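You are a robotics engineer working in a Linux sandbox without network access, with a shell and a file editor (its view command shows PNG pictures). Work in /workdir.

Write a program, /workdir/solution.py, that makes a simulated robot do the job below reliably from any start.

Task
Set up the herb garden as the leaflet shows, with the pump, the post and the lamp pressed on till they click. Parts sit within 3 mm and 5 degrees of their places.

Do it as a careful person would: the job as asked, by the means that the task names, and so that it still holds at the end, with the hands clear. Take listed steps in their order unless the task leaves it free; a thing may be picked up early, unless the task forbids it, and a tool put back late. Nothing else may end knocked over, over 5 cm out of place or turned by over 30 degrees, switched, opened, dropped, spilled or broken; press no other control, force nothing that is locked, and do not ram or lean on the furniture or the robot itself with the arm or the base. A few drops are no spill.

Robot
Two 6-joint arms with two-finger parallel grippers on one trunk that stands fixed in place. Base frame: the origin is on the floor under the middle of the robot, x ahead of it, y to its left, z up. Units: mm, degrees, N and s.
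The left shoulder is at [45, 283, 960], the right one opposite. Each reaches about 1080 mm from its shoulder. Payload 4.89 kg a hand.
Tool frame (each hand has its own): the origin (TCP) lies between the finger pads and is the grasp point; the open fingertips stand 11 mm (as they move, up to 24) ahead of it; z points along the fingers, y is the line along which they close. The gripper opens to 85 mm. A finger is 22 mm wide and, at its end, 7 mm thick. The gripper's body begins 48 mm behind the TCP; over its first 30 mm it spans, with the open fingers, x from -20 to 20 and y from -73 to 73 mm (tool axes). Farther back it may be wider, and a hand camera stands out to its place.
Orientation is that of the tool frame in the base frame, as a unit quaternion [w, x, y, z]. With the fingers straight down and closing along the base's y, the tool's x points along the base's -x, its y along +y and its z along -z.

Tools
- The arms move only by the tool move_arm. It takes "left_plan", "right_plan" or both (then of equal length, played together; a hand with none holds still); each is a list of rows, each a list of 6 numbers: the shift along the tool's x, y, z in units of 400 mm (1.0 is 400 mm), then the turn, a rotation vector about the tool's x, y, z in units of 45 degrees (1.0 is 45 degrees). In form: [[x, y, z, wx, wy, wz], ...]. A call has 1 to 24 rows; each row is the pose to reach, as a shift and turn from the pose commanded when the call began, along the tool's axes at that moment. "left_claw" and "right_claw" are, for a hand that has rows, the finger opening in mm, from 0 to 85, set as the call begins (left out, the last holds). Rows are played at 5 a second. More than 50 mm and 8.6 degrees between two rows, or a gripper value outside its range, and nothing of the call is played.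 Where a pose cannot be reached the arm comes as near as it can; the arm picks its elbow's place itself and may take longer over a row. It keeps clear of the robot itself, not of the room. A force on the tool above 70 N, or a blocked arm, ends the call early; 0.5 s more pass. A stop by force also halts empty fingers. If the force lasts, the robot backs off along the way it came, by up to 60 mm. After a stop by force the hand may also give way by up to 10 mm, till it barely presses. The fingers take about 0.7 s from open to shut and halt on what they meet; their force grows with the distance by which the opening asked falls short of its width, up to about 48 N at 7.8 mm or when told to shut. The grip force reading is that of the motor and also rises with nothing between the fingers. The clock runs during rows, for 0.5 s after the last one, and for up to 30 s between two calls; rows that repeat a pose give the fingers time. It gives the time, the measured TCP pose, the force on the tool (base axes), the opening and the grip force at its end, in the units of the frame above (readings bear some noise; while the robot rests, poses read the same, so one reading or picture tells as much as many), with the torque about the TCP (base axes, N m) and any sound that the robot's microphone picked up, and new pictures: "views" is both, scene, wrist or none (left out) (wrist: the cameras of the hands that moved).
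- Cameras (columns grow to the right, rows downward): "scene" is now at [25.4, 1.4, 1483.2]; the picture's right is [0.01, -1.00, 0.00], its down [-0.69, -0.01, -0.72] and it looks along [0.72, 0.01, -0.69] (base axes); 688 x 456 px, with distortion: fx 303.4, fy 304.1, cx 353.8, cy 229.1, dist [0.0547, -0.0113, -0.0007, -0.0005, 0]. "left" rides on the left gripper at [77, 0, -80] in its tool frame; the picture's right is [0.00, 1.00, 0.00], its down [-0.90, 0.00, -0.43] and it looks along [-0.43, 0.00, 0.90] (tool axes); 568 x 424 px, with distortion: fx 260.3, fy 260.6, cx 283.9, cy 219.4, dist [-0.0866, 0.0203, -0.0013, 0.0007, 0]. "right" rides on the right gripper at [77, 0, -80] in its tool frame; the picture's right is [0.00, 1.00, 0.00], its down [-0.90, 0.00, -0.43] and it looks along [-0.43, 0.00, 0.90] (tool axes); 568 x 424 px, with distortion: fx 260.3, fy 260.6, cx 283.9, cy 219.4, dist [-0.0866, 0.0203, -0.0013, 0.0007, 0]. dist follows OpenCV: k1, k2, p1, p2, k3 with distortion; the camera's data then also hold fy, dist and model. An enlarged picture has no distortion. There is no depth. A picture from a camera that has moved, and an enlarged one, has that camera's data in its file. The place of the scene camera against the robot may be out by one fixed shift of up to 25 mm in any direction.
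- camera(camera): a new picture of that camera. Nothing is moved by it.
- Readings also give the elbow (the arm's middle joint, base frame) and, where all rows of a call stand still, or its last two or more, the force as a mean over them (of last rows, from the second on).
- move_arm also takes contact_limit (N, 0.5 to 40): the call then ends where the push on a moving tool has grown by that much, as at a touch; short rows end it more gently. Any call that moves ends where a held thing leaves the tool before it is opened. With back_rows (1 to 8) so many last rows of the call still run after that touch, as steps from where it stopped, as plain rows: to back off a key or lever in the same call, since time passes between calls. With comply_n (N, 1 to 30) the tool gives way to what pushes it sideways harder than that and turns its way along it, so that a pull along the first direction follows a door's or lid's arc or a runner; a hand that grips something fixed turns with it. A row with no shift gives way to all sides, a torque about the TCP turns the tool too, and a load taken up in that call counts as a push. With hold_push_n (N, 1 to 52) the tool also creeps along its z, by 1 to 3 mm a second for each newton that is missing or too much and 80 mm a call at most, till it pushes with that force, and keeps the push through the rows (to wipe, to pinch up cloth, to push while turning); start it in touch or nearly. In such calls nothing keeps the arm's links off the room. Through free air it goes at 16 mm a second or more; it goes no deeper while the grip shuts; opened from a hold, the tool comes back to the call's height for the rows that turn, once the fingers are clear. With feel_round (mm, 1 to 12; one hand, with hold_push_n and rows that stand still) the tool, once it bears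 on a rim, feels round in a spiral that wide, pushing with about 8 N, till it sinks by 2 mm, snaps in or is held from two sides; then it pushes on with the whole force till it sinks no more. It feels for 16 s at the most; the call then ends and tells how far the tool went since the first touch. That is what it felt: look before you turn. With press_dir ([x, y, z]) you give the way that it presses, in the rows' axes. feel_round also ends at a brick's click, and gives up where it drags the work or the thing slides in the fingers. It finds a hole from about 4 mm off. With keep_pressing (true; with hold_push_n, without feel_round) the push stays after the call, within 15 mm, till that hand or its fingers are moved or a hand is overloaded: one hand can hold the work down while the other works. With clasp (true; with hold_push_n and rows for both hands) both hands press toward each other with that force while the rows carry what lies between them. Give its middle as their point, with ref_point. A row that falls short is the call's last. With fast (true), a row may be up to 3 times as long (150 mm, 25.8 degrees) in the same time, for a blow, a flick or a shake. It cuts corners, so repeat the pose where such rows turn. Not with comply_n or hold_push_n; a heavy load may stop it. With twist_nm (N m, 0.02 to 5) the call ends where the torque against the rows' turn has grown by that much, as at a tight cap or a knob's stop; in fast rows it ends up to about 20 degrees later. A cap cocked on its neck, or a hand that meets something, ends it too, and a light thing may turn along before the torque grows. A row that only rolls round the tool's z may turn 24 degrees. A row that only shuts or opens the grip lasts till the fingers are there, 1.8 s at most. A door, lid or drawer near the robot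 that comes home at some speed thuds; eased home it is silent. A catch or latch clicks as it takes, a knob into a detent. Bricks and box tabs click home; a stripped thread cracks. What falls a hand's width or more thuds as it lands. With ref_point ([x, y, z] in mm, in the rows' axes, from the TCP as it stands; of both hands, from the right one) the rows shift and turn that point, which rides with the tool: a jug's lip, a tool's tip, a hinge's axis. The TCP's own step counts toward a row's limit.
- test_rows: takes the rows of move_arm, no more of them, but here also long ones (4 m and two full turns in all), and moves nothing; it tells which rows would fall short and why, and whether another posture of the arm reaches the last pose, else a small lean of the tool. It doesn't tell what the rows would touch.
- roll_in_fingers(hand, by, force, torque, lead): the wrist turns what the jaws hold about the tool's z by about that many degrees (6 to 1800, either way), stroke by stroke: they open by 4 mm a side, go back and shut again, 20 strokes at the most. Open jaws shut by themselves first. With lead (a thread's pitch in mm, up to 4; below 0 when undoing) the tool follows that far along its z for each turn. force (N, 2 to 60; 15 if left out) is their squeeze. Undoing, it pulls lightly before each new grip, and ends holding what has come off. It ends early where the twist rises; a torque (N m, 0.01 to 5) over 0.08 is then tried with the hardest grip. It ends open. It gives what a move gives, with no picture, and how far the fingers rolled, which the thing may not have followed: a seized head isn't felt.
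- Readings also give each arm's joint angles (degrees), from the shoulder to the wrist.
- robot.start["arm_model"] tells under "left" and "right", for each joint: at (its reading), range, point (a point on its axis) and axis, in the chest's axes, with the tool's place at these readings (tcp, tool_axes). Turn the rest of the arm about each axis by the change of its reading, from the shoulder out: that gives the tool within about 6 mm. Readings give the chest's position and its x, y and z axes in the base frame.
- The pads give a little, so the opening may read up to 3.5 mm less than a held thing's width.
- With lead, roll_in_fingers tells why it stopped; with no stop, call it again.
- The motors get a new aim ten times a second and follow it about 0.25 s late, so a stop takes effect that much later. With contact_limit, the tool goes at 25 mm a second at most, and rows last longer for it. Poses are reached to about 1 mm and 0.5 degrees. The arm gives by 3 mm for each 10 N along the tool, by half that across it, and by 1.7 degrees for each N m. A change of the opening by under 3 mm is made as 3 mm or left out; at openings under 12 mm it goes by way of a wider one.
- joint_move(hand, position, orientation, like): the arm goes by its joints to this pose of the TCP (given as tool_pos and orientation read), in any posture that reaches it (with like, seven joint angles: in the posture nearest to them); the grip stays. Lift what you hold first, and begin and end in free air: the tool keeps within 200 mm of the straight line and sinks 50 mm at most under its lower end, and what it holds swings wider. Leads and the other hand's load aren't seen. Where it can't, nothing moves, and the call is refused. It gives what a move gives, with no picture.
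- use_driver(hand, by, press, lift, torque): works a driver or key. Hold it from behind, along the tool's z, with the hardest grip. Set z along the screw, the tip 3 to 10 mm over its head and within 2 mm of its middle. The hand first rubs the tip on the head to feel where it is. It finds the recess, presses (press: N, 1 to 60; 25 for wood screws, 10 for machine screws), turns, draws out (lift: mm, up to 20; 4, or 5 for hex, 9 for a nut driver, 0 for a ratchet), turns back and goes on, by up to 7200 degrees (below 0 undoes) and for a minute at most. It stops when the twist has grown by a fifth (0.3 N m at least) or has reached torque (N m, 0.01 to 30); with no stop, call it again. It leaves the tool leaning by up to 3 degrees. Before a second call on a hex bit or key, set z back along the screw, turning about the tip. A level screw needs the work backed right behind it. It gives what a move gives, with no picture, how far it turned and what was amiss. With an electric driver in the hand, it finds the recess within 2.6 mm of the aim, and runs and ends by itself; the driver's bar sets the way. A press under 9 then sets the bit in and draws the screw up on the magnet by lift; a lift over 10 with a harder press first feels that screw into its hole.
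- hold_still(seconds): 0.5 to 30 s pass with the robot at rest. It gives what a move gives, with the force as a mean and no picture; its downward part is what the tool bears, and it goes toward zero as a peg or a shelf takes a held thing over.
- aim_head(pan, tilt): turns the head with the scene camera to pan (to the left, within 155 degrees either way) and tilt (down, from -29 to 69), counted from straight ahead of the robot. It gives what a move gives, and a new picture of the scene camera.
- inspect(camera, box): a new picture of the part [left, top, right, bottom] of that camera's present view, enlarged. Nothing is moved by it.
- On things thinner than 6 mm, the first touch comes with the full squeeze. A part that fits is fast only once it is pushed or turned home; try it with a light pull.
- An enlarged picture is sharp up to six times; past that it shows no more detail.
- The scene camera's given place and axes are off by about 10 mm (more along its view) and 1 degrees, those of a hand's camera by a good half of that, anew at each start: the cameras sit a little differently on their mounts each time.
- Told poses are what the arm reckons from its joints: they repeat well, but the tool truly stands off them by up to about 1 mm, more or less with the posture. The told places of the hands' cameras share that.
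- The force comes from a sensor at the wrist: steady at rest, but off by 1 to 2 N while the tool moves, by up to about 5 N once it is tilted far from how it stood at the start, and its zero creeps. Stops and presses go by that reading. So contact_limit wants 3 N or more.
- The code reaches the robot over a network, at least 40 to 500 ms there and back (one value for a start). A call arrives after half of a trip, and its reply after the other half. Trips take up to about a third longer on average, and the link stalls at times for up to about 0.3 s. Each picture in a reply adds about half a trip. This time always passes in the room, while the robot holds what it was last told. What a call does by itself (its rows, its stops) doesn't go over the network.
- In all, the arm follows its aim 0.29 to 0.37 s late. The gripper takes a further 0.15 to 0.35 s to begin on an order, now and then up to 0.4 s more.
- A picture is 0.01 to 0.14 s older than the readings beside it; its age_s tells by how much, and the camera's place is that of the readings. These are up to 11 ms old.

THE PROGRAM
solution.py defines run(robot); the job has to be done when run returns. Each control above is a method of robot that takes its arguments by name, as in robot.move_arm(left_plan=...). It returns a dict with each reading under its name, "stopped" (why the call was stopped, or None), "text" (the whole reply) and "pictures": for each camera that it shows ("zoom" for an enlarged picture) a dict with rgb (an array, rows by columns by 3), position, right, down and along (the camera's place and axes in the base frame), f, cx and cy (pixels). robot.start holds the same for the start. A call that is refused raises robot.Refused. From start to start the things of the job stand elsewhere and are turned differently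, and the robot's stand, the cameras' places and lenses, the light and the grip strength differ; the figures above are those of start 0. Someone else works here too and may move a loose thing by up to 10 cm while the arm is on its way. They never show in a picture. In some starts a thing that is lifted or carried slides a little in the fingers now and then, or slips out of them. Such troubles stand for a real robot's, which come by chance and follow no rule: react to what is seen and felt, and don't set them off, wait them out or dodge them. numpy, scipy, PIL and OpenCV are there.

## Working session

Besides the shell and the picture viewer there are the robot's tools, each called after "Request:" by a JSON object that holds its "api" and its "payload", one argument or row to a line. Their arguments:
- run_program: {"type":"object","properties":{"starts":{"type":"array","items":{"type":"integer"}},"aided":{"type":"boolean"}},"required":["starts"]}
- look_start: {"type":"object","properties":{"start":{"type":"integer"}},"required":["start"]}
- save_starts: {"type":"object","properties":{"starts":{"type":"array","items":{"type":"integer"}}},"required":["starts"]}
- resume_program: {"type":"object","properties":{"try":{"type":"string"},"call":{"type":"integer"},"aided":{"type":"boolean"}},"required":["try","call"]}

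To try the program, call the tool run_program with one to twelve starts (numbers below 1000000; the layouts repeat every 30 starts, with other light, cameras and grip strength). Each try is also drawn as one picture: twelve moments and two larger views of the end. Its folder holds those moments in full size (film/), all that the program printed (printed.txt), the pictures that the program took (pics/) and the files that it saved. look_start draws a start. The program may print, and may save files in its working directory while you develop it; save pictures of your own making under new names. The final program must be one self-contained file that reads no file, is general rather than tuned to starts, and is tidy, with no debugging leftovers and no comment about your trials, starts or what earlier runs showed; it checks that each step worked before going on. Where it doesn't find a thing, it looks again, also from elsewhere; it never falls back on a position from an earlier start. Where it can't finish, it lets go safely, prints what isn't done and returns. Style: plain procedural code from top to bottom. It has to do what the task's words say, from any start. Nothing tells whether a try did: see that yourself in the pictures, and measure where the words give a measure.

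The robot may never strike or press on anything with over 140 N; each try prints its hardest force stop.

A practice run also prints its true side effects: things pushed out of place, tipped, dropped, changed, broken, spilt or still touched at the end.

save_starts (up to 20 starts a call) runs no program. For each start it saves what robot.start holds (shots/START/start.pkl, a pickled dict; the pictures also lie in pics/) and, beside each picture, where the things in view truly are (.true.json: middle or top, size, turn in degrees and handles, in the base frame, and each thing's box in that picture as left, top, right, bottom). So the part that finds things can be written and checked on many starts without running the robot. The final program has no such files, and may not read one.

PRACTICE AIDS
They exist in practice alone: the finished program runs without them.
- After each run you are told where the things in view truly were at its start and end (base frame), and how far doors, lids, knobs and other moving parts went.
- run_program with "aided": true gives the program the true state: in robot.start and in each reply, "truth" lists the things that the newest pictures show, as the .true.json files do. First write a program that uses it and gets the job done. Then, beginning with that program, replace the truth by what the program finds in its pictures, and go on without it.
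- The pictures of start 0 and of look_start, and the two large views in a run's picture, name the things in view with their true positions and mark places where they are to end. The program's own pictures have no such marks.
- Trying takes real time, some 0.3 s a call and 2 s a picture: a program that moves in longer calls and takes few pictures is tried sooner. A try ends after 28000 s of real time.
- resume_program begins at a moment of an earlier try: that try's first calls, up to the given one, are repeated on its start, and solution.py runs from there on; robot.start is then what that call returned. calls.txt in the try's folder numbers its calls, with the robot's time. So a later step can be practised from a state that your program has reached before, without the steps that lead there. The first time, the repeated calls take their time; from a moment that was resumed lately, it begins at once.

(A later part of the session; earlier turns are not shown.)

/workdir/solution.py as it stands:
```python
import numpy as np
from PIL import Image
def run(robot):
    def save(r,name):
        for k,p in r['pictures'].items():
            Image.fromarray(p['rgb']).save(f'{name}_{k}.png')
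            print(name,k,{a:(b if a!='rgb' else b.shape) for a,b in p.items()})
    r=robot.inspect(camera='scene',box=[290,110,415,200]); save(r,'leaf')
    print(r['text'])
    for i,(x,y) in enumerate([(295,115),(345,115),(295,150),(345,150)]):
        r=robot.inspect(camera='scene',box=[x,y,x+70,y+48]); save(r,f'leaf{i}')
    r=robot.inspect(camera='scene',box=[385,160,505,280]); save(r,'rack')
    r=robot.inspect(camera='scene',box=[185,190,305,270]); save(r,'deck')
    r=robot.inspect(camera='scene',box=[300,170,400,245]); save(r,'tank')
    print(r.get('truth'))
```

View /workdir/v/a.png

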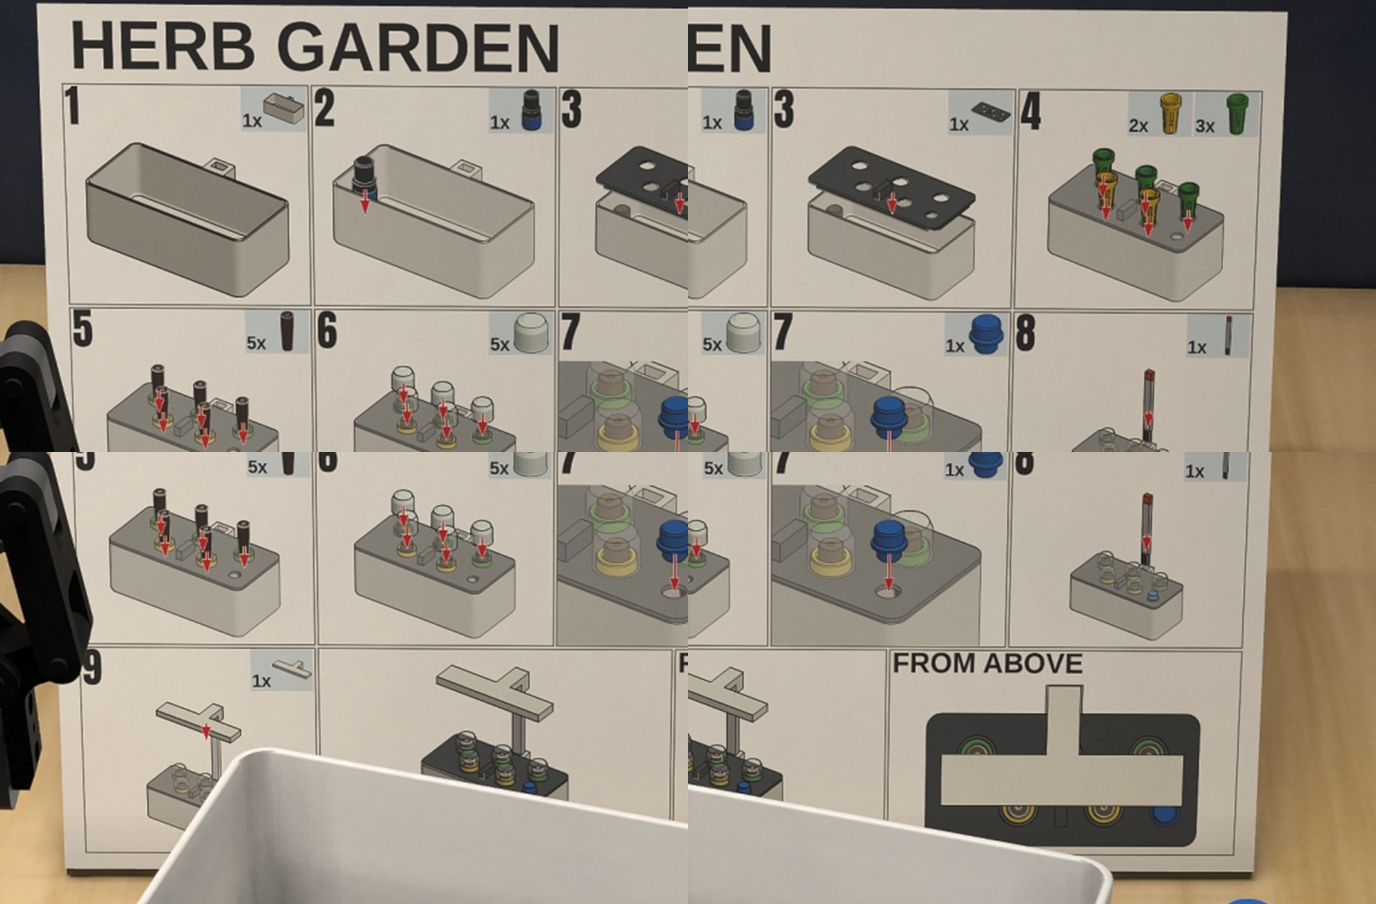

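View /workdir/v/b.png

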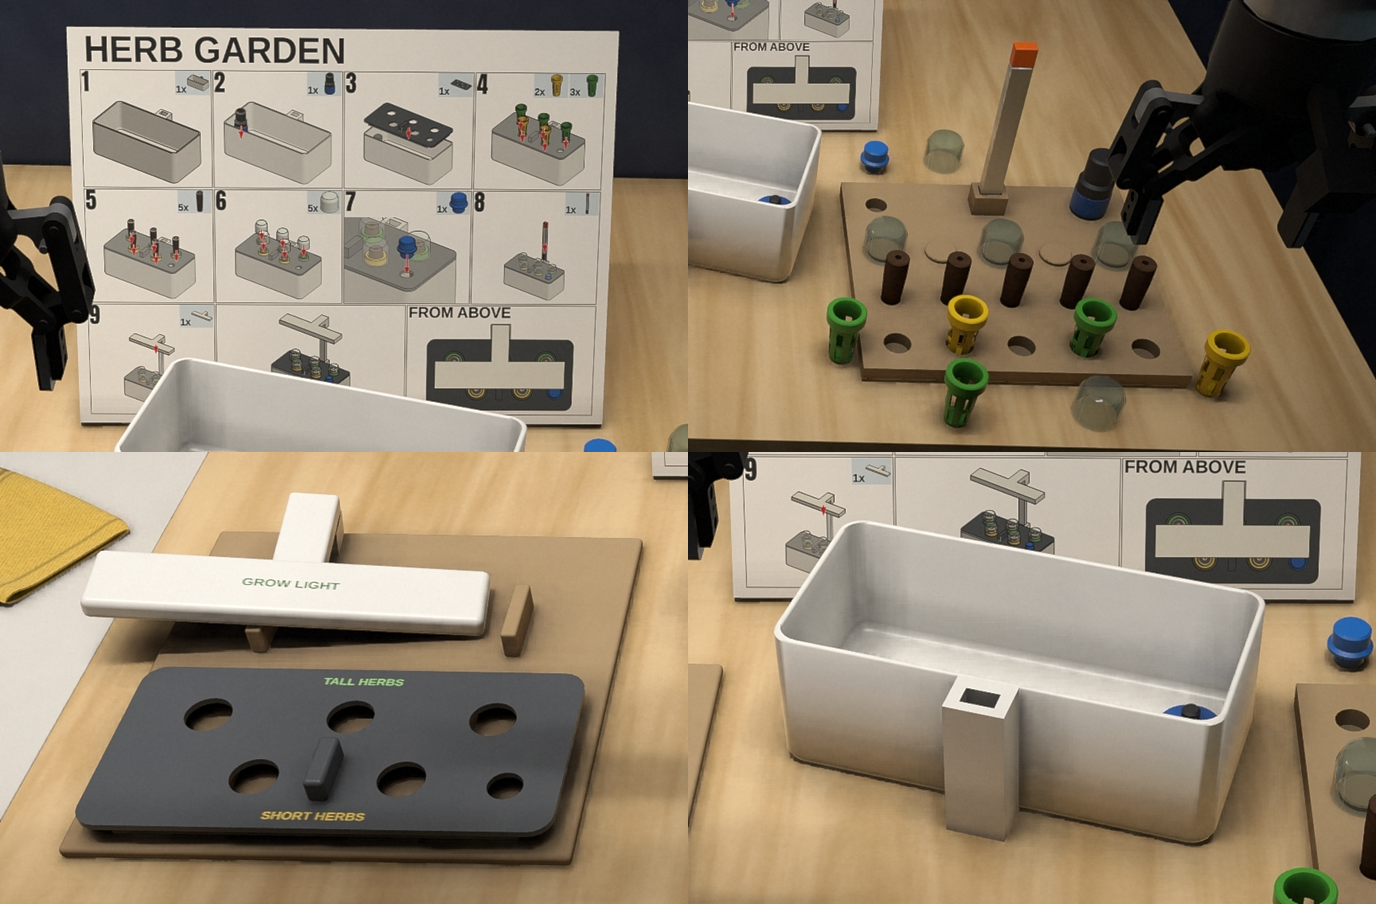

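```bash
cd /workdir; python3 -c "
import json,pickle,collections
for i in range(30):
    names=collections.Counter()
    allt={}
    for c in ['scene','left','right']:
        t=json.load(open(f'shots/{i}/pics/000_{c}.true.json'))['things']
        for x in t: allt[(x['name'],tuple(x['centre']))]=x
    d=pickle.load(open(f'shots/{i}/start.pkl','rb'))
    for (n,c),x in allt.items(): names[n]+=1
    s=' '.join(f\"{n[:13]} {c} {x['yaw']} t{x['tilt']}\" for (n,c),x in allt.items() if n in('garden tank','planting deck'))
    print(i,s,sum(names.values()),[n for n in names if n not in ('garden tank','planting deck','green pod basket','yellow pod basket','peat plug','pod dome')], set(x['tilt'] for x in allt.values()),d['head pan, tilt'],d['left_tool_pos'],d['right_tool_pos'],d['chest position'])
"
python3 -c "
from PIL import Image
for k in range(2):
  W=Image.new('RGB',(1800,1360))
  for i in range(12):
    im=Image.open(f'shots/{6+i+12*k}/pics/000_scene.png').crop((160,100,560,327)).resize((600,340),Image.LANCZOS)
    W.paste(im,((i%3)*600,(i//3)*340))
  W.save(f'v/a{k}.png')
"
```

```text
0 garden tank (845.0, 36.0, 777.0) 75.0 t0 planting deck (694.0, 370.0, 756.0) -90.0 t0 16 [] {0} [0.7, 43.7] [672.9, 219.9, 1009.4] [513.3, -305.8, 1032.5] [-0.1, 0.1, 960.1]
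1 garden tank (808.0, 33.0, 777.0) 14.0 t0 planting deck (701.0, 362.0, 756.0) 107.0 t0 16 [] {0} [2.2, 41.3] [531.7, 178.7, 1031.7] [542.0, -319.6, 1060.5] [-0.1, -0.1, 959.9]
2 garden tank (770.0, 14.0, 777.0) 8.0 t0 planting deck (708.0, 363.0, 756.0) -90.0 t0 16 [] {0} [0.3, 42.4] [533.4, 173.6, 1023.6] [576.1, -397.4, 1027.2] [0.0, 0.0, 960.0]
3 garden tank (723.0, 79.0, 777.0) -175.0 t0 planting deck (689.0, 404.0, 756.0) -88.0 t0 16 [] {0} [-1.6, 35.8] [554.8, 232.7, 1049.9] [512.1, -227.0, 1095.3] [0.0, 0.0, 960.0]
4 garden tank (791.0, -6.0, 777.0) -178.0 t0 planting deck (723.0, 266.0, 756.0) -76.0 t0 16 [] {0} [-1.8, 44.5] [556.3, 71.5, 1083.4] [516.7, -362.3, 1054.4] [0.1, 0.2, 960.0]
5 garden tank (827.0, 8.0, 777.0) 7.0 t0 planting deck (674.0, 349.0, 756.0) -90.0 t0 16 [] {0} [3.2, 45.2] [552.9, 90.5, 1062.7] [597.9, -405.8, 1061.7] [0.1, 0.1, 960.0]
6 garden tank (769.0, 29.0, 777.0) -82.0 t0 planting deck (692.0, 396.0, 756.0) -92.0 t0 16 [] {0, 82} [3.0, 44.6] [541.3, 145.7, 1030.5] [500.9, -351.1, 1087.3] [0.0, -0.1, 960.0]
7 garden tank (764.0, 62.0, 777.0) 21.0 t0 planting deck (729.0, 396.0, 756.0) -81.0 t0 16 [] {0} [1.5, 43.2] [615.1, 243.1, 1080.3] [542.6, -287.4, 1022.8] [-0.0, 0.1, 959.9]
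8 garden tank (840.0, 2.0, 777.0) 0.0 t0 planting deck (745.0, 330.0, 756.0) -99.0 t0 16 [] {0} [-0.7, 41.0] [542.7, 140.5, 1055.1] [650.3, -461.4, 1036.0] [0.1, -0.2, 960.1]
9 garden tank (718.0, 32.0, 777.0) 127.0 t0 planting deck (729.0, 380.0, 756.0) -85.0 t0 16 [] {0} [1.9, 43.6] [534.6, 167.1, 1037.0] [703.5, -376.4, 1026.2] [-0.1, 0.0, 960.0]
10 garden tank (903.0, 104.0, 777.0) 18.0 t0 planting deck (753.0, 435.0, 756.0) -93.0 t0 16 [] {0} [4.7, 41.6] [656.9, 219.5, 997.8] [620.7, -299.0, 1046.7] [-0.0, 0.2, 959.9]
11 garden tank (844.0, 24.0, 777.0) 169.0 t0 planting deck (685.0, 389.0, 756.0) -89.0 t0 16 [] {0} [4.5, 45.5] [540.3, 147.5, 1024.3] [571.9, -305.3, 1087.8] [-0.0, -0.1, 960.1]
12 garden tank (815.0, 73.0, 777.0) 8.0 t0 planting deck (739.0, 432.0, 756.0) -84.0 t0 16 [] {0} [7.5, 44.6] [529.5, 184.2, 1028.2] [593.8, -279.9, 1068.1] [-0.1, 0.1, 960.1]
13 garden tank (742.0, -24.0, 777.0) 87.0 t0 planting deck (685.0, 295.0, 756.0) -91.0 t0 16 [] {0} [-13.5, 43.5] [544.1, 132.9, 1038.2] [565.4, -397.0, 1055.4] [-0.1, 0.0, 960.0]
14 garden tank (812.0, 54.0, 777.0) -177.0 t0 planting deck (742.0, 307.0, 756.0) -84.0 t0 16 [] {0} [8.8, 33.3] [700.7, 256.3, 1014.3] [519.7, -312.8, 1014.8] [-0.0, -0.1, 960.2]
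15 garden tank (829.0, 80.0, 777.0) -94.0 t0 planting deck (762.0, 396.0, 756.0) -86.0 t0 16 [] {0} [-0.9, 33.3] [539.8, 150.3, 1088.6] [511.7, -309.1, 1057.5] [0.1, 0.0, 960.2]
16 garden tank (896.0, 86.0, 777.0) -23.0 t0 planting deck (760.0, 419.0, 756.0) -81.0 t0 16 [] {0} [2.2, 41.3] [543.0, 137.1, 1091.9] [569.4, -289.2, 997.2] [0.1, -0.1, 960.0]
17 garden tank (807.0, 37.0, 777.0) 163.0 t0 planting deck (719.0, 356.0, 756.0) -93.0 t0 16 [] {0} [6.1, 46.2] [535.9, 165.4, 1040.4] [585.7, -331.3, 1044.8] [-0.1, -0.0, 960.0]
18 garden tank (825.0, 93.0, 777.0) 35.0 t0 planting deck (736.0, 431.0, 756.0) -89.0 t0 16 [] {0} [0.8, 42.5] [621.9, 172.4, 1097.0] [536.9, -264.2, 1052.1] [-0.1, -0.1, 960.1]
19 garden tank (827.0, 100.0, 777.0) 17.0 t0 planting deck (738.0, 446.0, 756.0) -95.0 t0 16 [] {0} [5.9, 44.9] [585.9, 199.5, 1016.7] [482.5, -285.6, 1077.4] [0.3, -0.1, 959.9]
20 garden tank (831.0, -9.0, 777.0) -177.0 t0 planting deck (721.0, 341.0, 756.0) -90.0 t0 16 [] {0, 180} [-2.1, 42.7] [553.8, 81.8, 1022.0] [580.3, -443.4, 1030.2] [-0.0, 0.0, 959.9]
21 garden tank (857.0, 74.0, 777.0) -87.0 t0 planting deck (739.0, 398.0, 756.0) -88.0 t0 16 [] {0} [3.2, 41.5] [679.2, 273.7, 1038.9] [564.6, -283.2, 1069.3] [-0.1, 0.1, 960.0]
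22 garden tank (836.0, 1.0, 777.0) 173.0 t0 planting deck (745.0, 331.0, 756.0) -96.0 t0 16 [] {0} [-1.9, 42.8] [556.1, 69.3, 1033.0] [563.5, -383.0, 1013.0] [-0.0, -0.2, 959.9]
23 garden tank (803.0, 122.0, 777.0) 179.0 t0 planting deck (726.0, 435.0, 756.0) -91.0 t0 16 [] {0, 180} [1.7, 41.2] [655.3, 291.7, 1021.4] [521.9, -202.9, 1061.2] [0.0, 0.1, 960.0]
24 garden tank (879.0, 36.0, 777.0) -31.0 t0 planting deck (756.0, 354.0, 756.0) -84.0 t0 16 [] {0} [-0.8, 41.6] [581.0, 208.1, 1007.0] [602.5, -379.7, 1033.9] [-0.0, -0.2, 959.9]
25 garden tank (768.0, 98.0, 777.0) -166.0 t0 planting deck (708.0, 455.0, 756.0) -97.0 t0 16 [] {0} [3.6, 42.8] [545.8, 128.1, 1087.1] [570.1, -273.0, 999.1] [-0.0, -0.0, 960.1]
26 garden tank (757.0, 67.0, 777.0) 176.0 t0 planting deck (708.0, 437.0, 756.0) -93.0 t0 16 [] {0} [7.2, 46.9] [566.3, 198.2, 997.5] [514.8, -221.0, 1052.1] [0.1, 0.0, 959.8]
27 garden tank (829.0, -11.0, 777.0) 178.0 t0 planting deck (702.0, 356.0, 756.0) -91.0 t0 16 [] {0, 180} [-6.5, 37.1] [543.2, 138.5, 1042.3] [664.6, -428.8, 1013.0] [0.1, -0.1, 959.9]
28 garden tank (810.0, -23.0, 777.0) -102.0 t0 planting deck (768.0, 322.0, 756.0) -80.0 t0 16 [] {0} [0.6, 42.8] [624.2, 185.4, 1073.0] [658.2, -370.3, 1056.6] [0.1, -0.1, 960.1]
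29 garden tank (772.0, 114.0, 777.0) 176.0 t0 planting deck (702.0, 432.0, 756.0) -90.0 t0 16 [] {0} [5.5, 45.7] [534.2, 169.4, 1017.1] [650.6, -298.2, 1009.7] [-0.0, -0.1, 960.0]
```

View /workdir/v/a0.png

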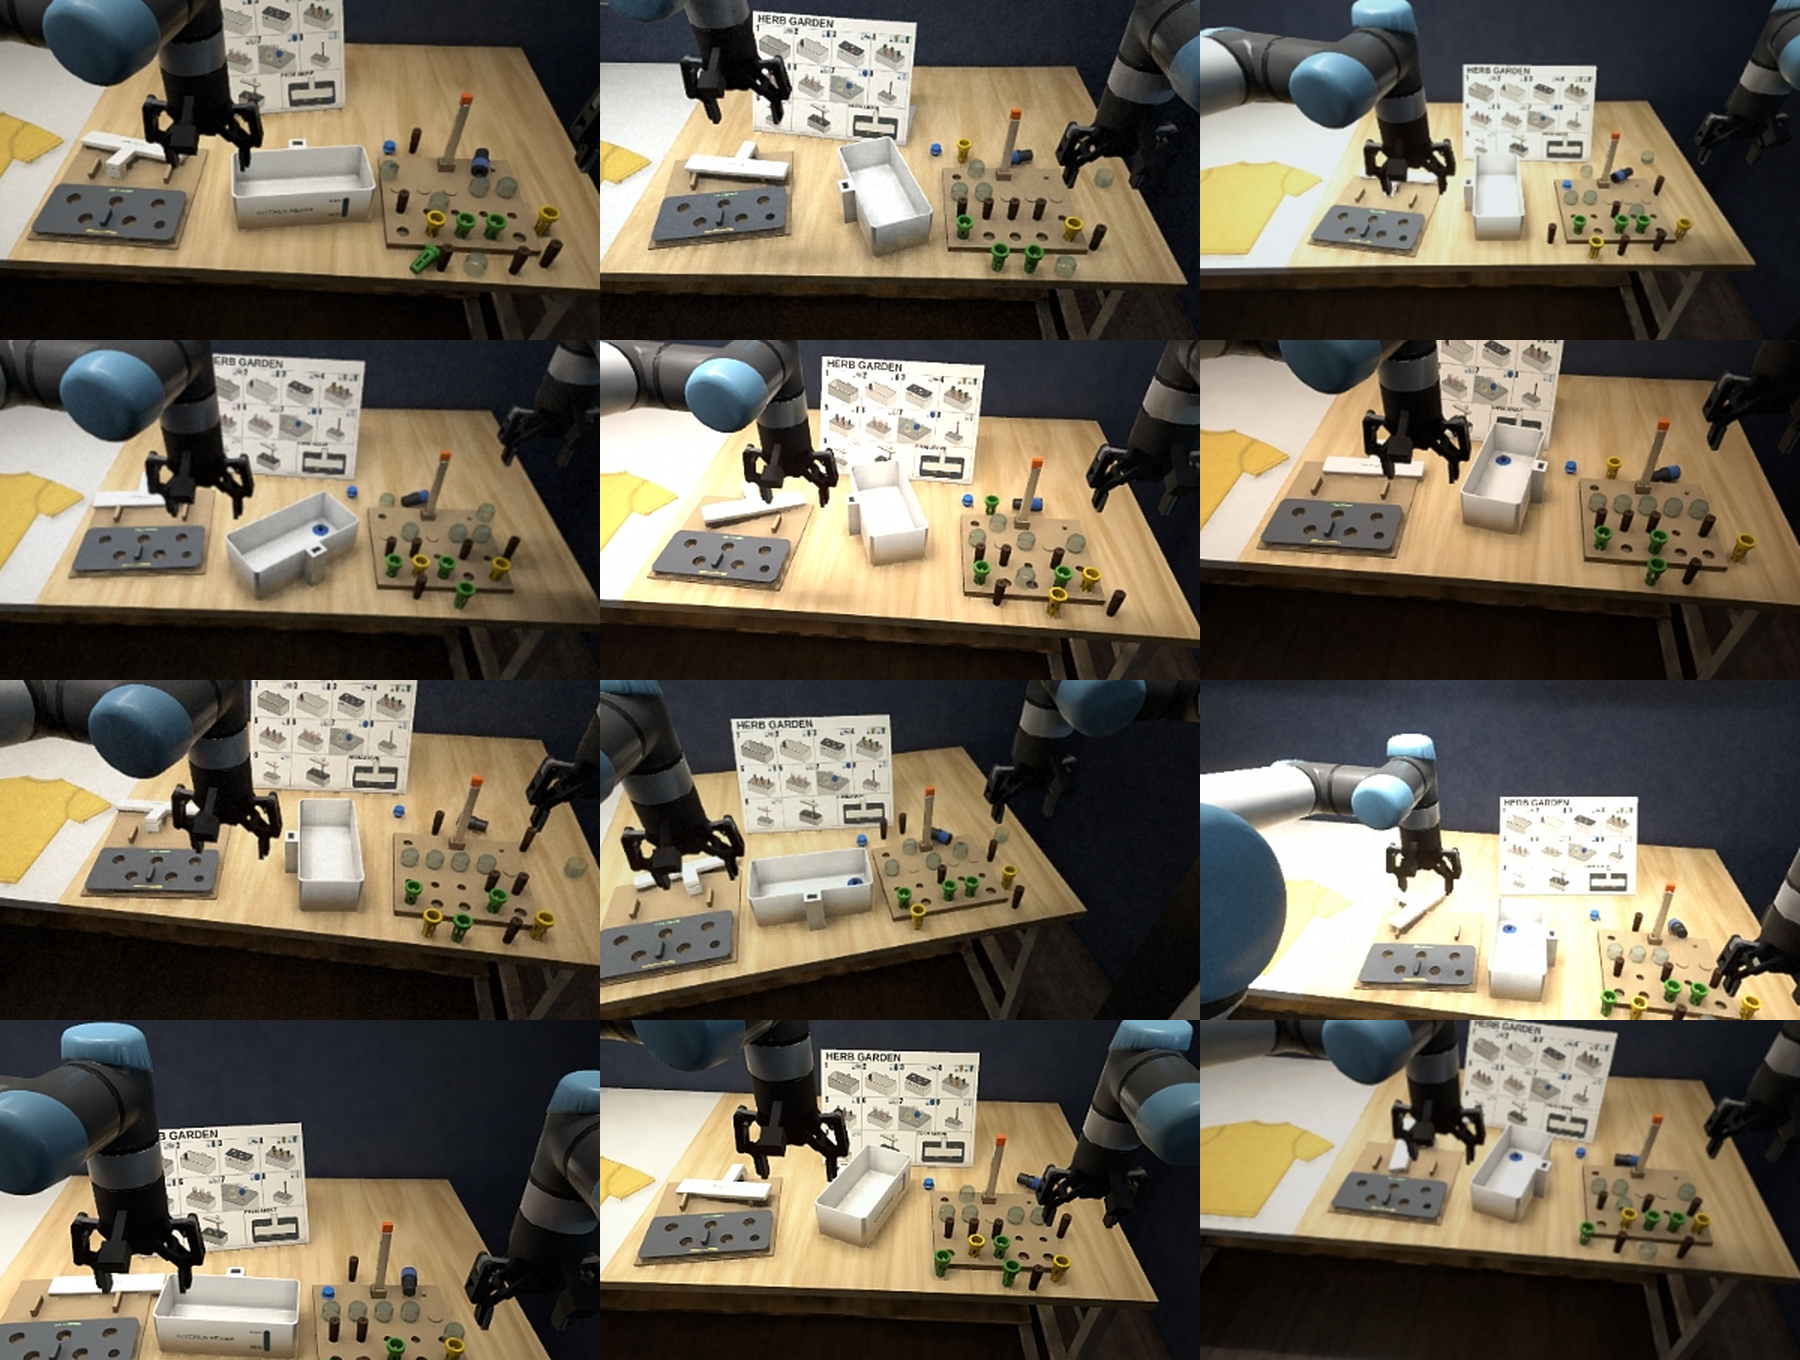

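View /workdir/v/a1.png

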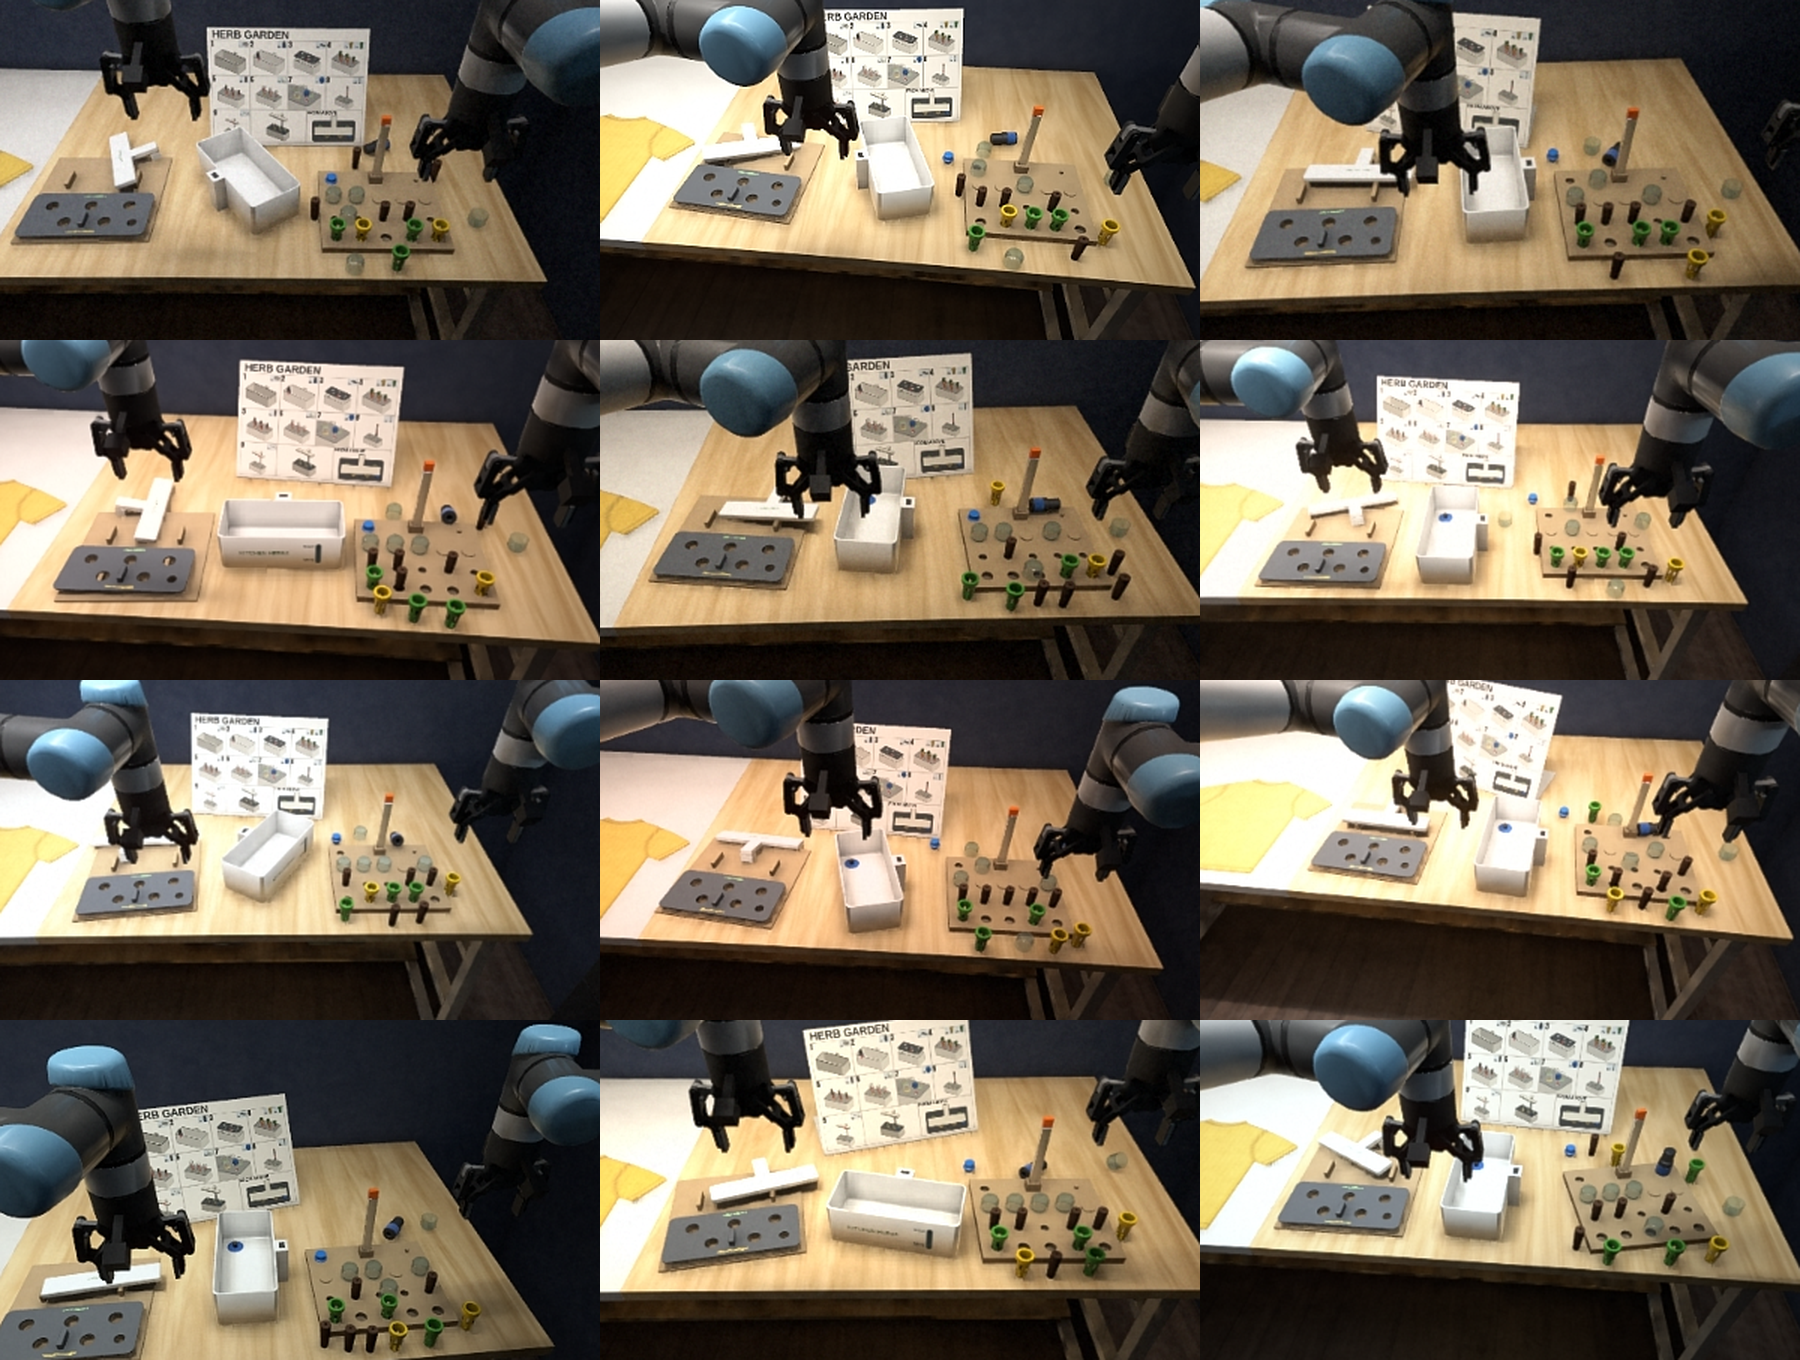

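```bash
cd /workdir; python3 -c "
import json,pickle,collections
for i in range(30):
    allt={}
    for c in ['scene','left','right']:
        t=json.load(open(f'shots/{i}/pics/000_{c}.true.json'))['things']
        for x in t: allt[(x['name'],tuple(x['centre']))]=x
    for x in allt.values():
        if x['tilt']: print(i,x)
    print(i,' '.join(f\"{x['name'].split()[-1][0] if 'basket' not in x['name'] else x['name'][0].upper()}{int(x['centre'][0])},{int(x['centre'][1])},{int(x['foot_top_z'][0])}\" for x in sorted(allt.values(),key=lambda x:x['name']) if x['name'] not in('garden tank','planting deck')))
"

```

```text
0 G674,-124,730 G607,-215,730 G675,-334,735 p730,-172,735 p730,-226,735 p730,-280,735 p730,-334,735 p730,-388,735 d792,-172,748 d616,-334,730 d792,-280,748 d954,-253,730 Y675,-226,735 Y646,-438,730
1 G675,-172,735 G675,-280,735 G675,-334,735 p686,-128,730 p613,-353,730 p730,-280,735 p730,-334,735 p730,-388,735 d792,-172,748 d921,-227,730 d603,-189,730 d792,-334,748 Y675,-226,735 Y644,-434,730
2 G633,-145,730 G675,-280,735 G608,-371,730 p753,-126,730 p730,-226,735 p730,-280,735 p952,-245,730 p730,-388,735 d792,-172,748 d792,-226,748 d792,-280,748 d792,-334,748 Y624,-217,730 Y661,-451,730
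3 G799,-421,730 G624,-268,730 G675,-284,735 p627,-117,730 p628,-316,730 p612,-209,730 p730,-284,735 p730,-338,735 d743,-123,748 d853,-158,748 d930,-162,730 d792,-284,748 Y675,-176,735 Y675,-338,735
4 G660,-177,730 G608,-318,730 G675,-384,735 p730,-222,735 p730,-276,735 p730,-330,735 p608,-261,730 p687,-488,730 d792,-222,748 d792,-276,748 d670,-297,748 d746,-411,748 Y617,-377,730 Y675,-438,735
5 G675,-172,735 G610,-191,730 G613,-298,730 p671,-125,730 p730,-226,735 p730,-280,735 p675,-334,735 p642,-438,730 d792,-172,748 d957,-240,730 d792,-280,748 d726,-362,748 Y603,-360,730 Y701,-434,730
6 {'name': 'green pod basket', 'centre': [611.0, -204.0, 743.0], 'size': [34.0, 32.0, 58.0], 'yaw': 67.0, 'tilt': 82, 'foot_top_z': [719.0, 768.0], 'box': [355, 200, 380, 232]}
6 G611,-204,719 G675,-280,735 G675,-334,735 p730,-172,735 p604,-235,730 p932,-221,730 p607,-363,730 p626,-423,730 d830,-155,748 d609,-295,730 d741,-246,748 d792,-334,748 Y675,-226,735 Y706,-438,730
7 G675,-122,735 G607,-185,730 G604,-248,730 p730,-122,735 p730,-176,735 p730,-230,735 p730,-284,735 p663,-387,730 d792,-122,748 d792,-176,748 d873,-168,748 d603,-315,730 Y941,-143,730 Y675,-338,735
8 G725,-222,735 G725,-330,735 G725,-384,735 p703,-149,730 p676,-414,730 p780,-330,735 p662,-321,730 p891,-484,730 d842,-222,748 d842,-276,748 d783,-390,748 d986,-296,730 Y655,-250,730 Y718,-487,730
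9 G675,-172,735 G675,-280,735 G611,-303,730 p730,-172,735 p730,-226,735 p628,-220,730 p730,-334,735 p748,-438,730 d868,-417,748 d792,-226,748 d922,-191,730 d792,-334,748 Y675,-226,735 Y675,-388,735
10 G725,-122,735 G958,-161,730 G725,-284,735 p780,-122,735 p683,-156,730 p780,-176,735 p780,-284,735 p675,-378,730 d842,-122,748 d730,-214,748 d842,-230,748 d900,-173,748 Y669,-264,730 Y725,-338,735
11 G675,-172,735 G675,-280,735 G605,-267,730 p730,-172,735 p730,-226,735 p730,-280,735 p613,-337,730 p730,-388,735 d792,-172,748 d792,-226,748 d792,-280,748 d792,-334,748 Y913,-215,730 Y685,-450,730
12 G725,-122,735 G653,-211,730 G725,-284,735 p941,-388,730 p975,-192,730 p661,-305,730 p780,-284,735 p780,-338,735 d842,-122,748 d842,-176,748 d842,-230,748 d842,-284,748 Y657,-156,730 Y682,-362,730
13 G675,-222,735 G675,-330,735 G675,-384,735 p796,-490,730 p964,-294,730 p730,-330,735 p952,-236,730 p628,-481,730 d792,-222,748 d862,-287,748 d792,-330,748 d816,-411,748 Y621,-239,730 Y695,-488,730
14 G677,-140,730 G725,-280,735 G725,-334,735 p780,-172,735 p665,-283,730 p780,-280,735 p965,-242,730 p780,-388,735 d842,-172,748 d842,-226,748 d842,-280,748 d667,-346,730 Y670,-201,730 Y711,-434,730
15 G676,-106,730 G725,-230,735 G658,-311,730 p780,-122,735 p780,-176,735 p683,-160,730 p982,-183,730 p675,-385,730 d842,-122,748 d842,-176,748 d842,-230,748 d842,-284,748 Y664,-242,730 Y725,-338,735
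16 G680,-102,730 G725,-230,735 G660,-241,730 p780,-122,735 p780,-176,735 p780,-230,735 p650,-291,730 p810,-387,730 d842,-122,748 d842,-176,748 d918,-176,748 d842,-284,748 Y725,-176,735 Y678,-345,730
17 G627,-130,730 G675,-280,735 G675,-334,735 p730,-172,735 p610,-204,730 p730,-280,735 p609,-344,730 p730,-388,735 d792,-172,748 d792,-226,748 d606,-269,730 d727,-227,748 Y675,-226,735 Y675,-388,735
18 G675,-122,735 G608,-244,730 G675,-284,735 p746,-78,730 p931,-190,730 p730,-230,735 p730,-284,735 p882,-379,730 d792,-122,748 d792,-176,748 d728,-151,748 d606,-156,730 Y675,-176,735 Y675,-338,735
19 G634,-105,730 G695,-230,735 G695,-284,735 p750,-122,735 p750,-176,735 p628,-317,730 p750,-284,735 p794,-76,730 d861,-123,748 d958,-145,730 d602,-185,730 d809,-229,748 Y695,-176,735 Y679,-385,730
20 {'name': 'pod dome', 'centre': [979.0, -241.0, 747.0], 'size': [40.0, 40.0, 35.0], 'yaw': 176.0, 'tilt': 180, 'foot_top_z': [730.0, 765.0], 'box': [368, 340, 382, 363]}
20 G675,-172,735 G675,-280,735 G675,-334,735 p730,-172,735 p730,-226,735 p730,-280,735 p606,-222,730 p730,-388,735 d792,-172,748 d847,-230,748 d979,-241,730 d792,-334,748 Y606,-365,730 Y706,-434,730
21 G725,-122,735 G660,-200,730 G651,-269,730 p780,-122,735 p780,-176,735 p727,-176,735 p780,-284,735 p948,-388,730 d842,-122,748 d842,-176,748 d842,-230,748 d982,-188,730 Y675,-135,730 Y725,-338,735
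22 G635,-177,730 G607,-259,730 G675,-384,735 p626,-473,730 p730,-276,735 p612,-314,730 p608,-362,730 p691,-488,730 d792,-222,748 d792,-276,748 d676,-314,748 d792,-384,748 Y935,-288,730 Y675,-438,735
23 {'name': 'pod dome', 'centre': [887.0, -1.0, 747.0], 'size': [40.0, 40.0, 35.0], 'yaw': -163.0, 'tilt': 180, 'foot_top_z': [730.0, 765.0], 'box': [367, 316, 387, 339]}
23 G725,-122,735 G725,-230,735 G725,-284,735 p779,-81,730 p1002,-194,730 p670,-150,730 p780,-284,735 p676,-330,730 d887,-1,730 d842,-176,748 d655,-252,730 d942,-184,748 Y725,-176,735 Y697,-389,730
24 G677,-160,730 G725,-280,735 G725,-334,735 p780,-172,735 p658,-270,730 p666,-338,730 p780,-334,735 p780,-388,735 d842,-172,748 d842,-226,748 d842,-280,748 d1008,-241,730 Y725,-226,735 Y764,-435,730
25 G675,-122,735 G603,-157,730 G675,-284,735 p730,-122,735 p730,-176,735 p730,-230,735 p730,-284,735 p730,-338,735 d792,-122,748 d933,-162,730 d848,-181,748 d618,-255,730 Y609,-319,730 Y630,-372,730
26 G675,-122,735 G933,-139,730 G605,-297,730 p730,-122,735 p676,-283,735 p627,-238,730 p674,-176,735 p730,-338,735 d792,-122,748 d745,-218,748 d921,-199,730 d792,-284,748 Y614,-167,730 Y631,-364,730
27 {'name': 'pod dome', 'centre': [963.0, -471.0, 747.0], 'size': [40.0, 40.0, 35.0], 'yaw': -124.0, 'tilt': 180, 'foot_top_z': [730.0, 765.0], 'box': [252, 307, 274, 334]}
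27 G675,-172,735 G675,-280,735 G610,-349,730 p627,-142,730 p730,-226,735 p606,-228,730 p612,-187,730 p730,-388,735 d963,-471,730 d792,-226,748 d792,-280,748 d732,-298,748 Y608,-278,730 Y642,-437,730
28 G725,-222,735 G671,-394,730 G725,-384,735 p780,-222,735 p780,-276,735 p663,-318,730 p780,-384,735 p780,-438,735 d842,-222,748 d842,-276,748 d842,-330,748 d842,-384,748 Y667,-261,730 Y769,-487,730
29 G871,-379,730 G612,-281,730 G602,-155,730 p708,-134,735 p720,-187,735 p954,-146,730 p742,-292,735 p633,-91,730 d769,-121,748 d780,-174,748 d791,-227,748 d681,-254,748 Y919,-202,730 Y626,-367,730
```

```bash
cd /workdir; mkdir -p dev
cat > dev/base.py <<'EOF'
import pickle, time
import numpy as np
from scipy.spatial.transform import Rotation as Rot

class Rec:
    """Development recorder: keeps every reply (without pixels) in log.pkl."""
    def __init__(s, robot):
        s.r = robot; s.start = robot.start; s.Refused = robot.Refused; s.log = []; s.last = dict(robot.start)
        s.keep('start', {}, robot.start)
    def keep(s, name, kw, r):
        d = {k: v for k, v in r.items() if k != 'pictures'}
        d['pictures'] = {c: {a: b for a, b in p.items() if a != 'rgb'} for c, p in (r.get('pictures') or {}).items()}
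        s.log.append((name, kw, d))
        pickle.dump(s.log, open('log.pkl', 'wb'))
    def __getattr__(s, name):
        f = getattr(s.r, name)
        def g(**kw):
            r = f(**kw); s.keep(name, kw, r)
            s.last.update({k: v for k, v in r.items() if k != 'pictures'})
            return r
        return g

def pose(rb, hand):
    w, x, y, z = rb.last[hand + '_orientation']
    return np.array(rb.last[hand + '_tool_pos'], float), Rot.from_quat([x, y, z, w]).as_matrix()

def down(yaw=0, tilt=0, roll=0):
    """fingers down; yaw about z; tilt>0 makes the fingers point ahead (away from the camera side)"""
    return (Rot.from_euler('z', yaw, degrees=True) * Rot.from_euler('x', roll, degrees=True) * Rot.from_euler('y', -tilt, degrees=True)).as_matrix() @ np.diag([-1., 1, -1])

def rows_for(p0, R0, p1, R1, n):
    rv = Rot.from_matrix(R0.T @ R1).as_rotvec(degrees=True); d = R0.T @ (np.array(p1) - p0)
    return [list(np.r_[d * k / n / 400, rv * k / n / 45]) for k in range(1, n + 1)]

def need(p0, R0, p1, R1, step=45, turn=8):
    return int(max(1, np.ceil(np.linalg.norm(np.array(p1) - p0) / step), np.ceil(np.degrees(Rot.from_matrix(R0.T @ R1).magnitude()) / turn)))

def go(rb, step=45, hold=1, **kw):
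    goals = {h: kw.pop(h) for h in ('left', 'right') if h in kw}
    while True:
        n = max(need(*pose(rb, h), *g, step=step) for h, g in goals.items())
        a = {h + '_plan': rows_for(*pose(rb, h), *g, n) for h, g in goals.items()}
        last = n + hold <= 24
        a = {k: (v + [v[-1]] * hold if last else v[:20]) for k, v in a.items()}
        r = rb.move_arm(**a, **kw)
        if last or r['stopped']:
            return r

def cam_pose(target, dist, yaw=0, tilt=-25.5, roll=0):
    """tool pose whose hand camera looks at target from dist"""
    R = down(yaw, tilt, roll)
    c = np.array(target) - R @ np.array([-0.43, 0, 0.903]) * dist
    return c - R @ np.array([77, 0, -80.]), R

def project(pic, P):
    d = np.atleast_2d(P) - pic['position']
    z = d @ pic['along']; x = d @ pic['right'] / z; y = d @ pic['down'] / z
    if 'dist' in pic:
        k1, k2, p1, p2, k3 = pic['dist']; r2 = x * x + y * y; g = 1 + k1 * r2 + k2 * r2 * r2 + k3 * r2 ** 3
        x, y = x * g + 2 * p1 * x * y + p2 * (r2 + 2 * x * x), y * g + p1 * (r2 + 2 * y * y) + 2 * p2 * x * y
    return np.c_[pic['cx'] + pic['f'] * x, pic['cy'] + pic.get('fy', pic['f']) * y]

def zoom_at(rb, cam, pic, P, k):
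    u, v = project(pic, P)[0]; H, W = pic['rgb'].shape[:2]
    w, h = W / k / 2, H / k / 2
    u = np.clip(u, w, W - w); v = np.clip(v, h, H - h)
    return rb.inspect(camera=cam, box=[int(u - w), int(v - h), int(u + w), int(v + h)])
EOF
cat > dev/e1.py <<'EOF'
def run(robot):
    rb = Rec(robot)
    t0=time.time()
    r = go(rb, left=([480, 520, 1120], down()), right=([480, -560, 1120], down()))
    print(r['text'], {k:v for k,v in r.items() if k not in('text','pictures','truth')})
    r = rb.aim_head(pan=0, tilt=42); pic = r['pictures']['scene']
    zoom_at(rb, 'scene', pic, [800, -280, 770], 3.2)
    zoom_at(rb, 'scene', pic, [800, 330, 770], 3.2)
    print(time.time()-t0)
    r = go(rb, left=cam_pose([800, 380, 750], 400), right=cam_pose([800, -280, 750], 420), views='wrist')
    print(r['text'])
    zoom_at(rb, 'right', r['pictures']['right'], [900, -280, 750], 2.6)
    zoom_at(rb, 'left', r['pictures']['left'], [860, 380, 750], 2)
    print(time.time()-t0)
EOF
cat > mk.sh <<'EOF'
#!/bin/bash
cd /workdir; cat dev/base.py "$@" > solution.py; python3 -m py_compile solution.py
EOF
chmod +x mk.sh; ./mk.sh dev/e1.py
```

```text
(no output)
```

Request:
{"api": "run_program", "payload": {
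  "starts": [0],
  "aided": true
}}

```text
start 0: the program ran to its end; ended at 7 s after 7 calls; force stops 0; side effects: none; picture: runs/004_start0/film.png
truly, at the start (base frame, mm): garden tank middle [845.0, 36.0, 777.0], turned 75.0 degrees; planting deck middle [694.0, 370.0, 756.0], turned -90.0 degrees; green pod basket middle [674.0, -124.0, 759.0], turned 80.0 degrees; peat plug middle [730.0, -172.0, 767.0], turned -90.0 degrees; pod dome middle [792.0, -172.0, 765.0], turned -90.0 degrees; green pod basket middle [607.0, -215.0, 759.0], turned 178.0 degrees; peat plug middle [730.0, -226.0, 767.0], turned -90.0 degrees; pod dome middle [616.0, -334.0, 747.0], turned -91.0 degrees; green pod basket middle [675.0, -334.0, 764.0], turned -90.0 degrees; peat plug middle [730.0, -280.0, 767.0], turned -90.0 degrees; pod dome middle [792.0, -280.0, 765.0], turned -90.0 degrees; yellow pod basket middle [675.0, -226.0, 764.0], turned -90.0 degrees; peat plug middle [730.0, -334.0, 767.0], turned -90.0 degrees; pod dome middle [954.0, -253.0, 747.0], turned 38.0 degrees; yellow pod basket middle [646.0, -438.0, 759.0], turned -36.0 degrees; peat plug middle [730.0, -388.0, 767.0], turned -90.0 degrees
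truly, at the end (base frame, mm): garden tank middle [845.0, 36.0, 777.0], turned 75.0 degrees; planting deck middle [694.0, 370.0, 756.0], turned -90.0 degrees; green pod basket middle [674.0, -124.0, 759.0], turned 80.0 degrees; peat plug middle [730.0, -172.0, 767.0], turned -90.0 degrees; pod dome middle [792.0, -172.0, 765.0], turned -90.0 degrees; green pod basket middle [607.0, -215.0, 759.0], turned 178.0 degrees; peat plug middle [730.0, -226.0, 767.0], turned -90.0 degrees; pod dome middle [616.0, -334.0, 747.0], turned -91.0 degrees; green pod basket middle [675.0, -334.0, 764.0], turned -90.0 degrees; peat plug middle [730.0, -280.0, 767.0], turned -90.0 degrees; pod dome middle [792.0, -280.0, 765.0], turned -90.0 degrees; yellow pod basket middle [675.0, -226.0, 764.0], turned -90.0 degrees; peat plug middle [730.0, -334.0, 767.0], turned -90.0 degrees; pod dome middle [954.0, -253.0, 747.0], turned 38.0 degrees; yellow pod basket middle [646.0, -438.0, 759.0], turned -36.0 degrees; peat plug middle [730.0, -388.0, 767.0], turned -90.0 degrees
.7]
right_moment: [-0.89, -0.04, -0.12]
right_opening: 83.7
right_gripper_force: 0.0
right_joint angles: [-35.1, -9.8, 0.0, 102.7, 93.4, 90.8, -35.0]
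right_elbow: [5.0, -373.0, 1379.0]
left joints allow a turn about the tool's z of: [140.0, -200.0]
right joints allow a turn about the tool's z of: [210.0, -140.0]
chest position: [0.0, 0.6, 960.1]
chest axes: [[1.0, 0.0001, -0.0002], [-0.0001, 1.0, -0.0006], [0.0002, 0.0006, 1.0]]
head pan, tilt: [0.7, 43.7] {'stopped': None, 'time': 2.7, 'left_tool_pos': [479.9, 520.6, 1119.3], 'left_orientation': [0.001, -0.001, 1.0, -0.001], 'left_wrist_force': [0.3, -0.2, 0.3], 'left_moment': [0.04, 0.04, 0.0], 'left_opening': 85.2, 'left_gripper_force': 0.0, 'left_joint angles': [-31.5, -11.1, 0.0, 103.3, 92.3, 89.9, -31.5], 'left_elbow': [-6.2, 371.0, 1377.1], 'right_tool_pos': [480.3, -554.8, 1118.0], 'right_orientation': [-0.001, 0.001, 1.0, -0.009], 'right_wrist_force': [1.0, 21.1, -5.7], 'right_moment': [-0.89, -0.04, -0.12], 'right_opening': 83.7, 'right_gripper_force': 0.0, 'right_joint angles': [-35.1, -9.8, 0.0, 102.7, 93.4, 90.8, -35.0], 'right_elbow': [5.0, -373.0, 1379.0], "left joints allow a turn about the tool's z of": [140.0, -200.0], "right joints allow a turn about the tool's z of": [210.0, -140.0], 'chest position': [0.0, 0.6, 960.1], 'chest axes': [[1.0, 0.0001, -0.0002], [-0.0001, 1.0, -0.0006], [0.0002, 0.0006, 1.0]], 'head pan, tilt': [0.7, 43.7]}
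4.566062688827515
time: 6.9
left_tool_pos: [803.4, 391.9, 1051.9]
left_orientation: [-0.2, 0.001, 0.98, -0.001]
left_wrist_force: [-0.2, 0.1, -0.4]
left_moment: [-0.02, -0.01, 0.02]
left_opening: 85.2
left_gripper_force: 0.1
left_joint angles: [-7.3, 62.3, 0.0, 4.3, 43.6, 92.8, -6.8]
left_elbow: [434.1, 461.0, 1157.9]
right_tool_pos: [790.6, -318.6, 1077.2]
right_orientation: [-0.192, -0.002, 0.981, 0.009]
right_wrist_force: [-0.1, -0.6, -0.1]
right_moment: [0.09, 0.0, -0.03]
right_opening: 85.2
right_gripper_force: 0.0
right_joint angles: [-2.6, 60.8, 0.0, 3.2, 41.9, 90.0, -2.8]
right_elbow: [431.0, -430.0, 1166.9]
right hand out of reach, approached as far as the arm can: row 10 (row 10: joint 3 at its end (1 is at the shoulder); short by 16.0 mm and 1.0 degrees)
left joints allow a turn about the tool's z of: [160.0, -180.0]
right joints allow a turn about the tool's z of: [170.0, -170.0]
chest position: [0.1, 0.3, 960.1]
chest axes: [[1.0, 0.0001, -0.0002], [-0.0001, 1.0, -0.0002], [0.0002, 0.0002, 1.0]]
head pan, tilt: [0.1, 42.0]
8.449474573135376
```

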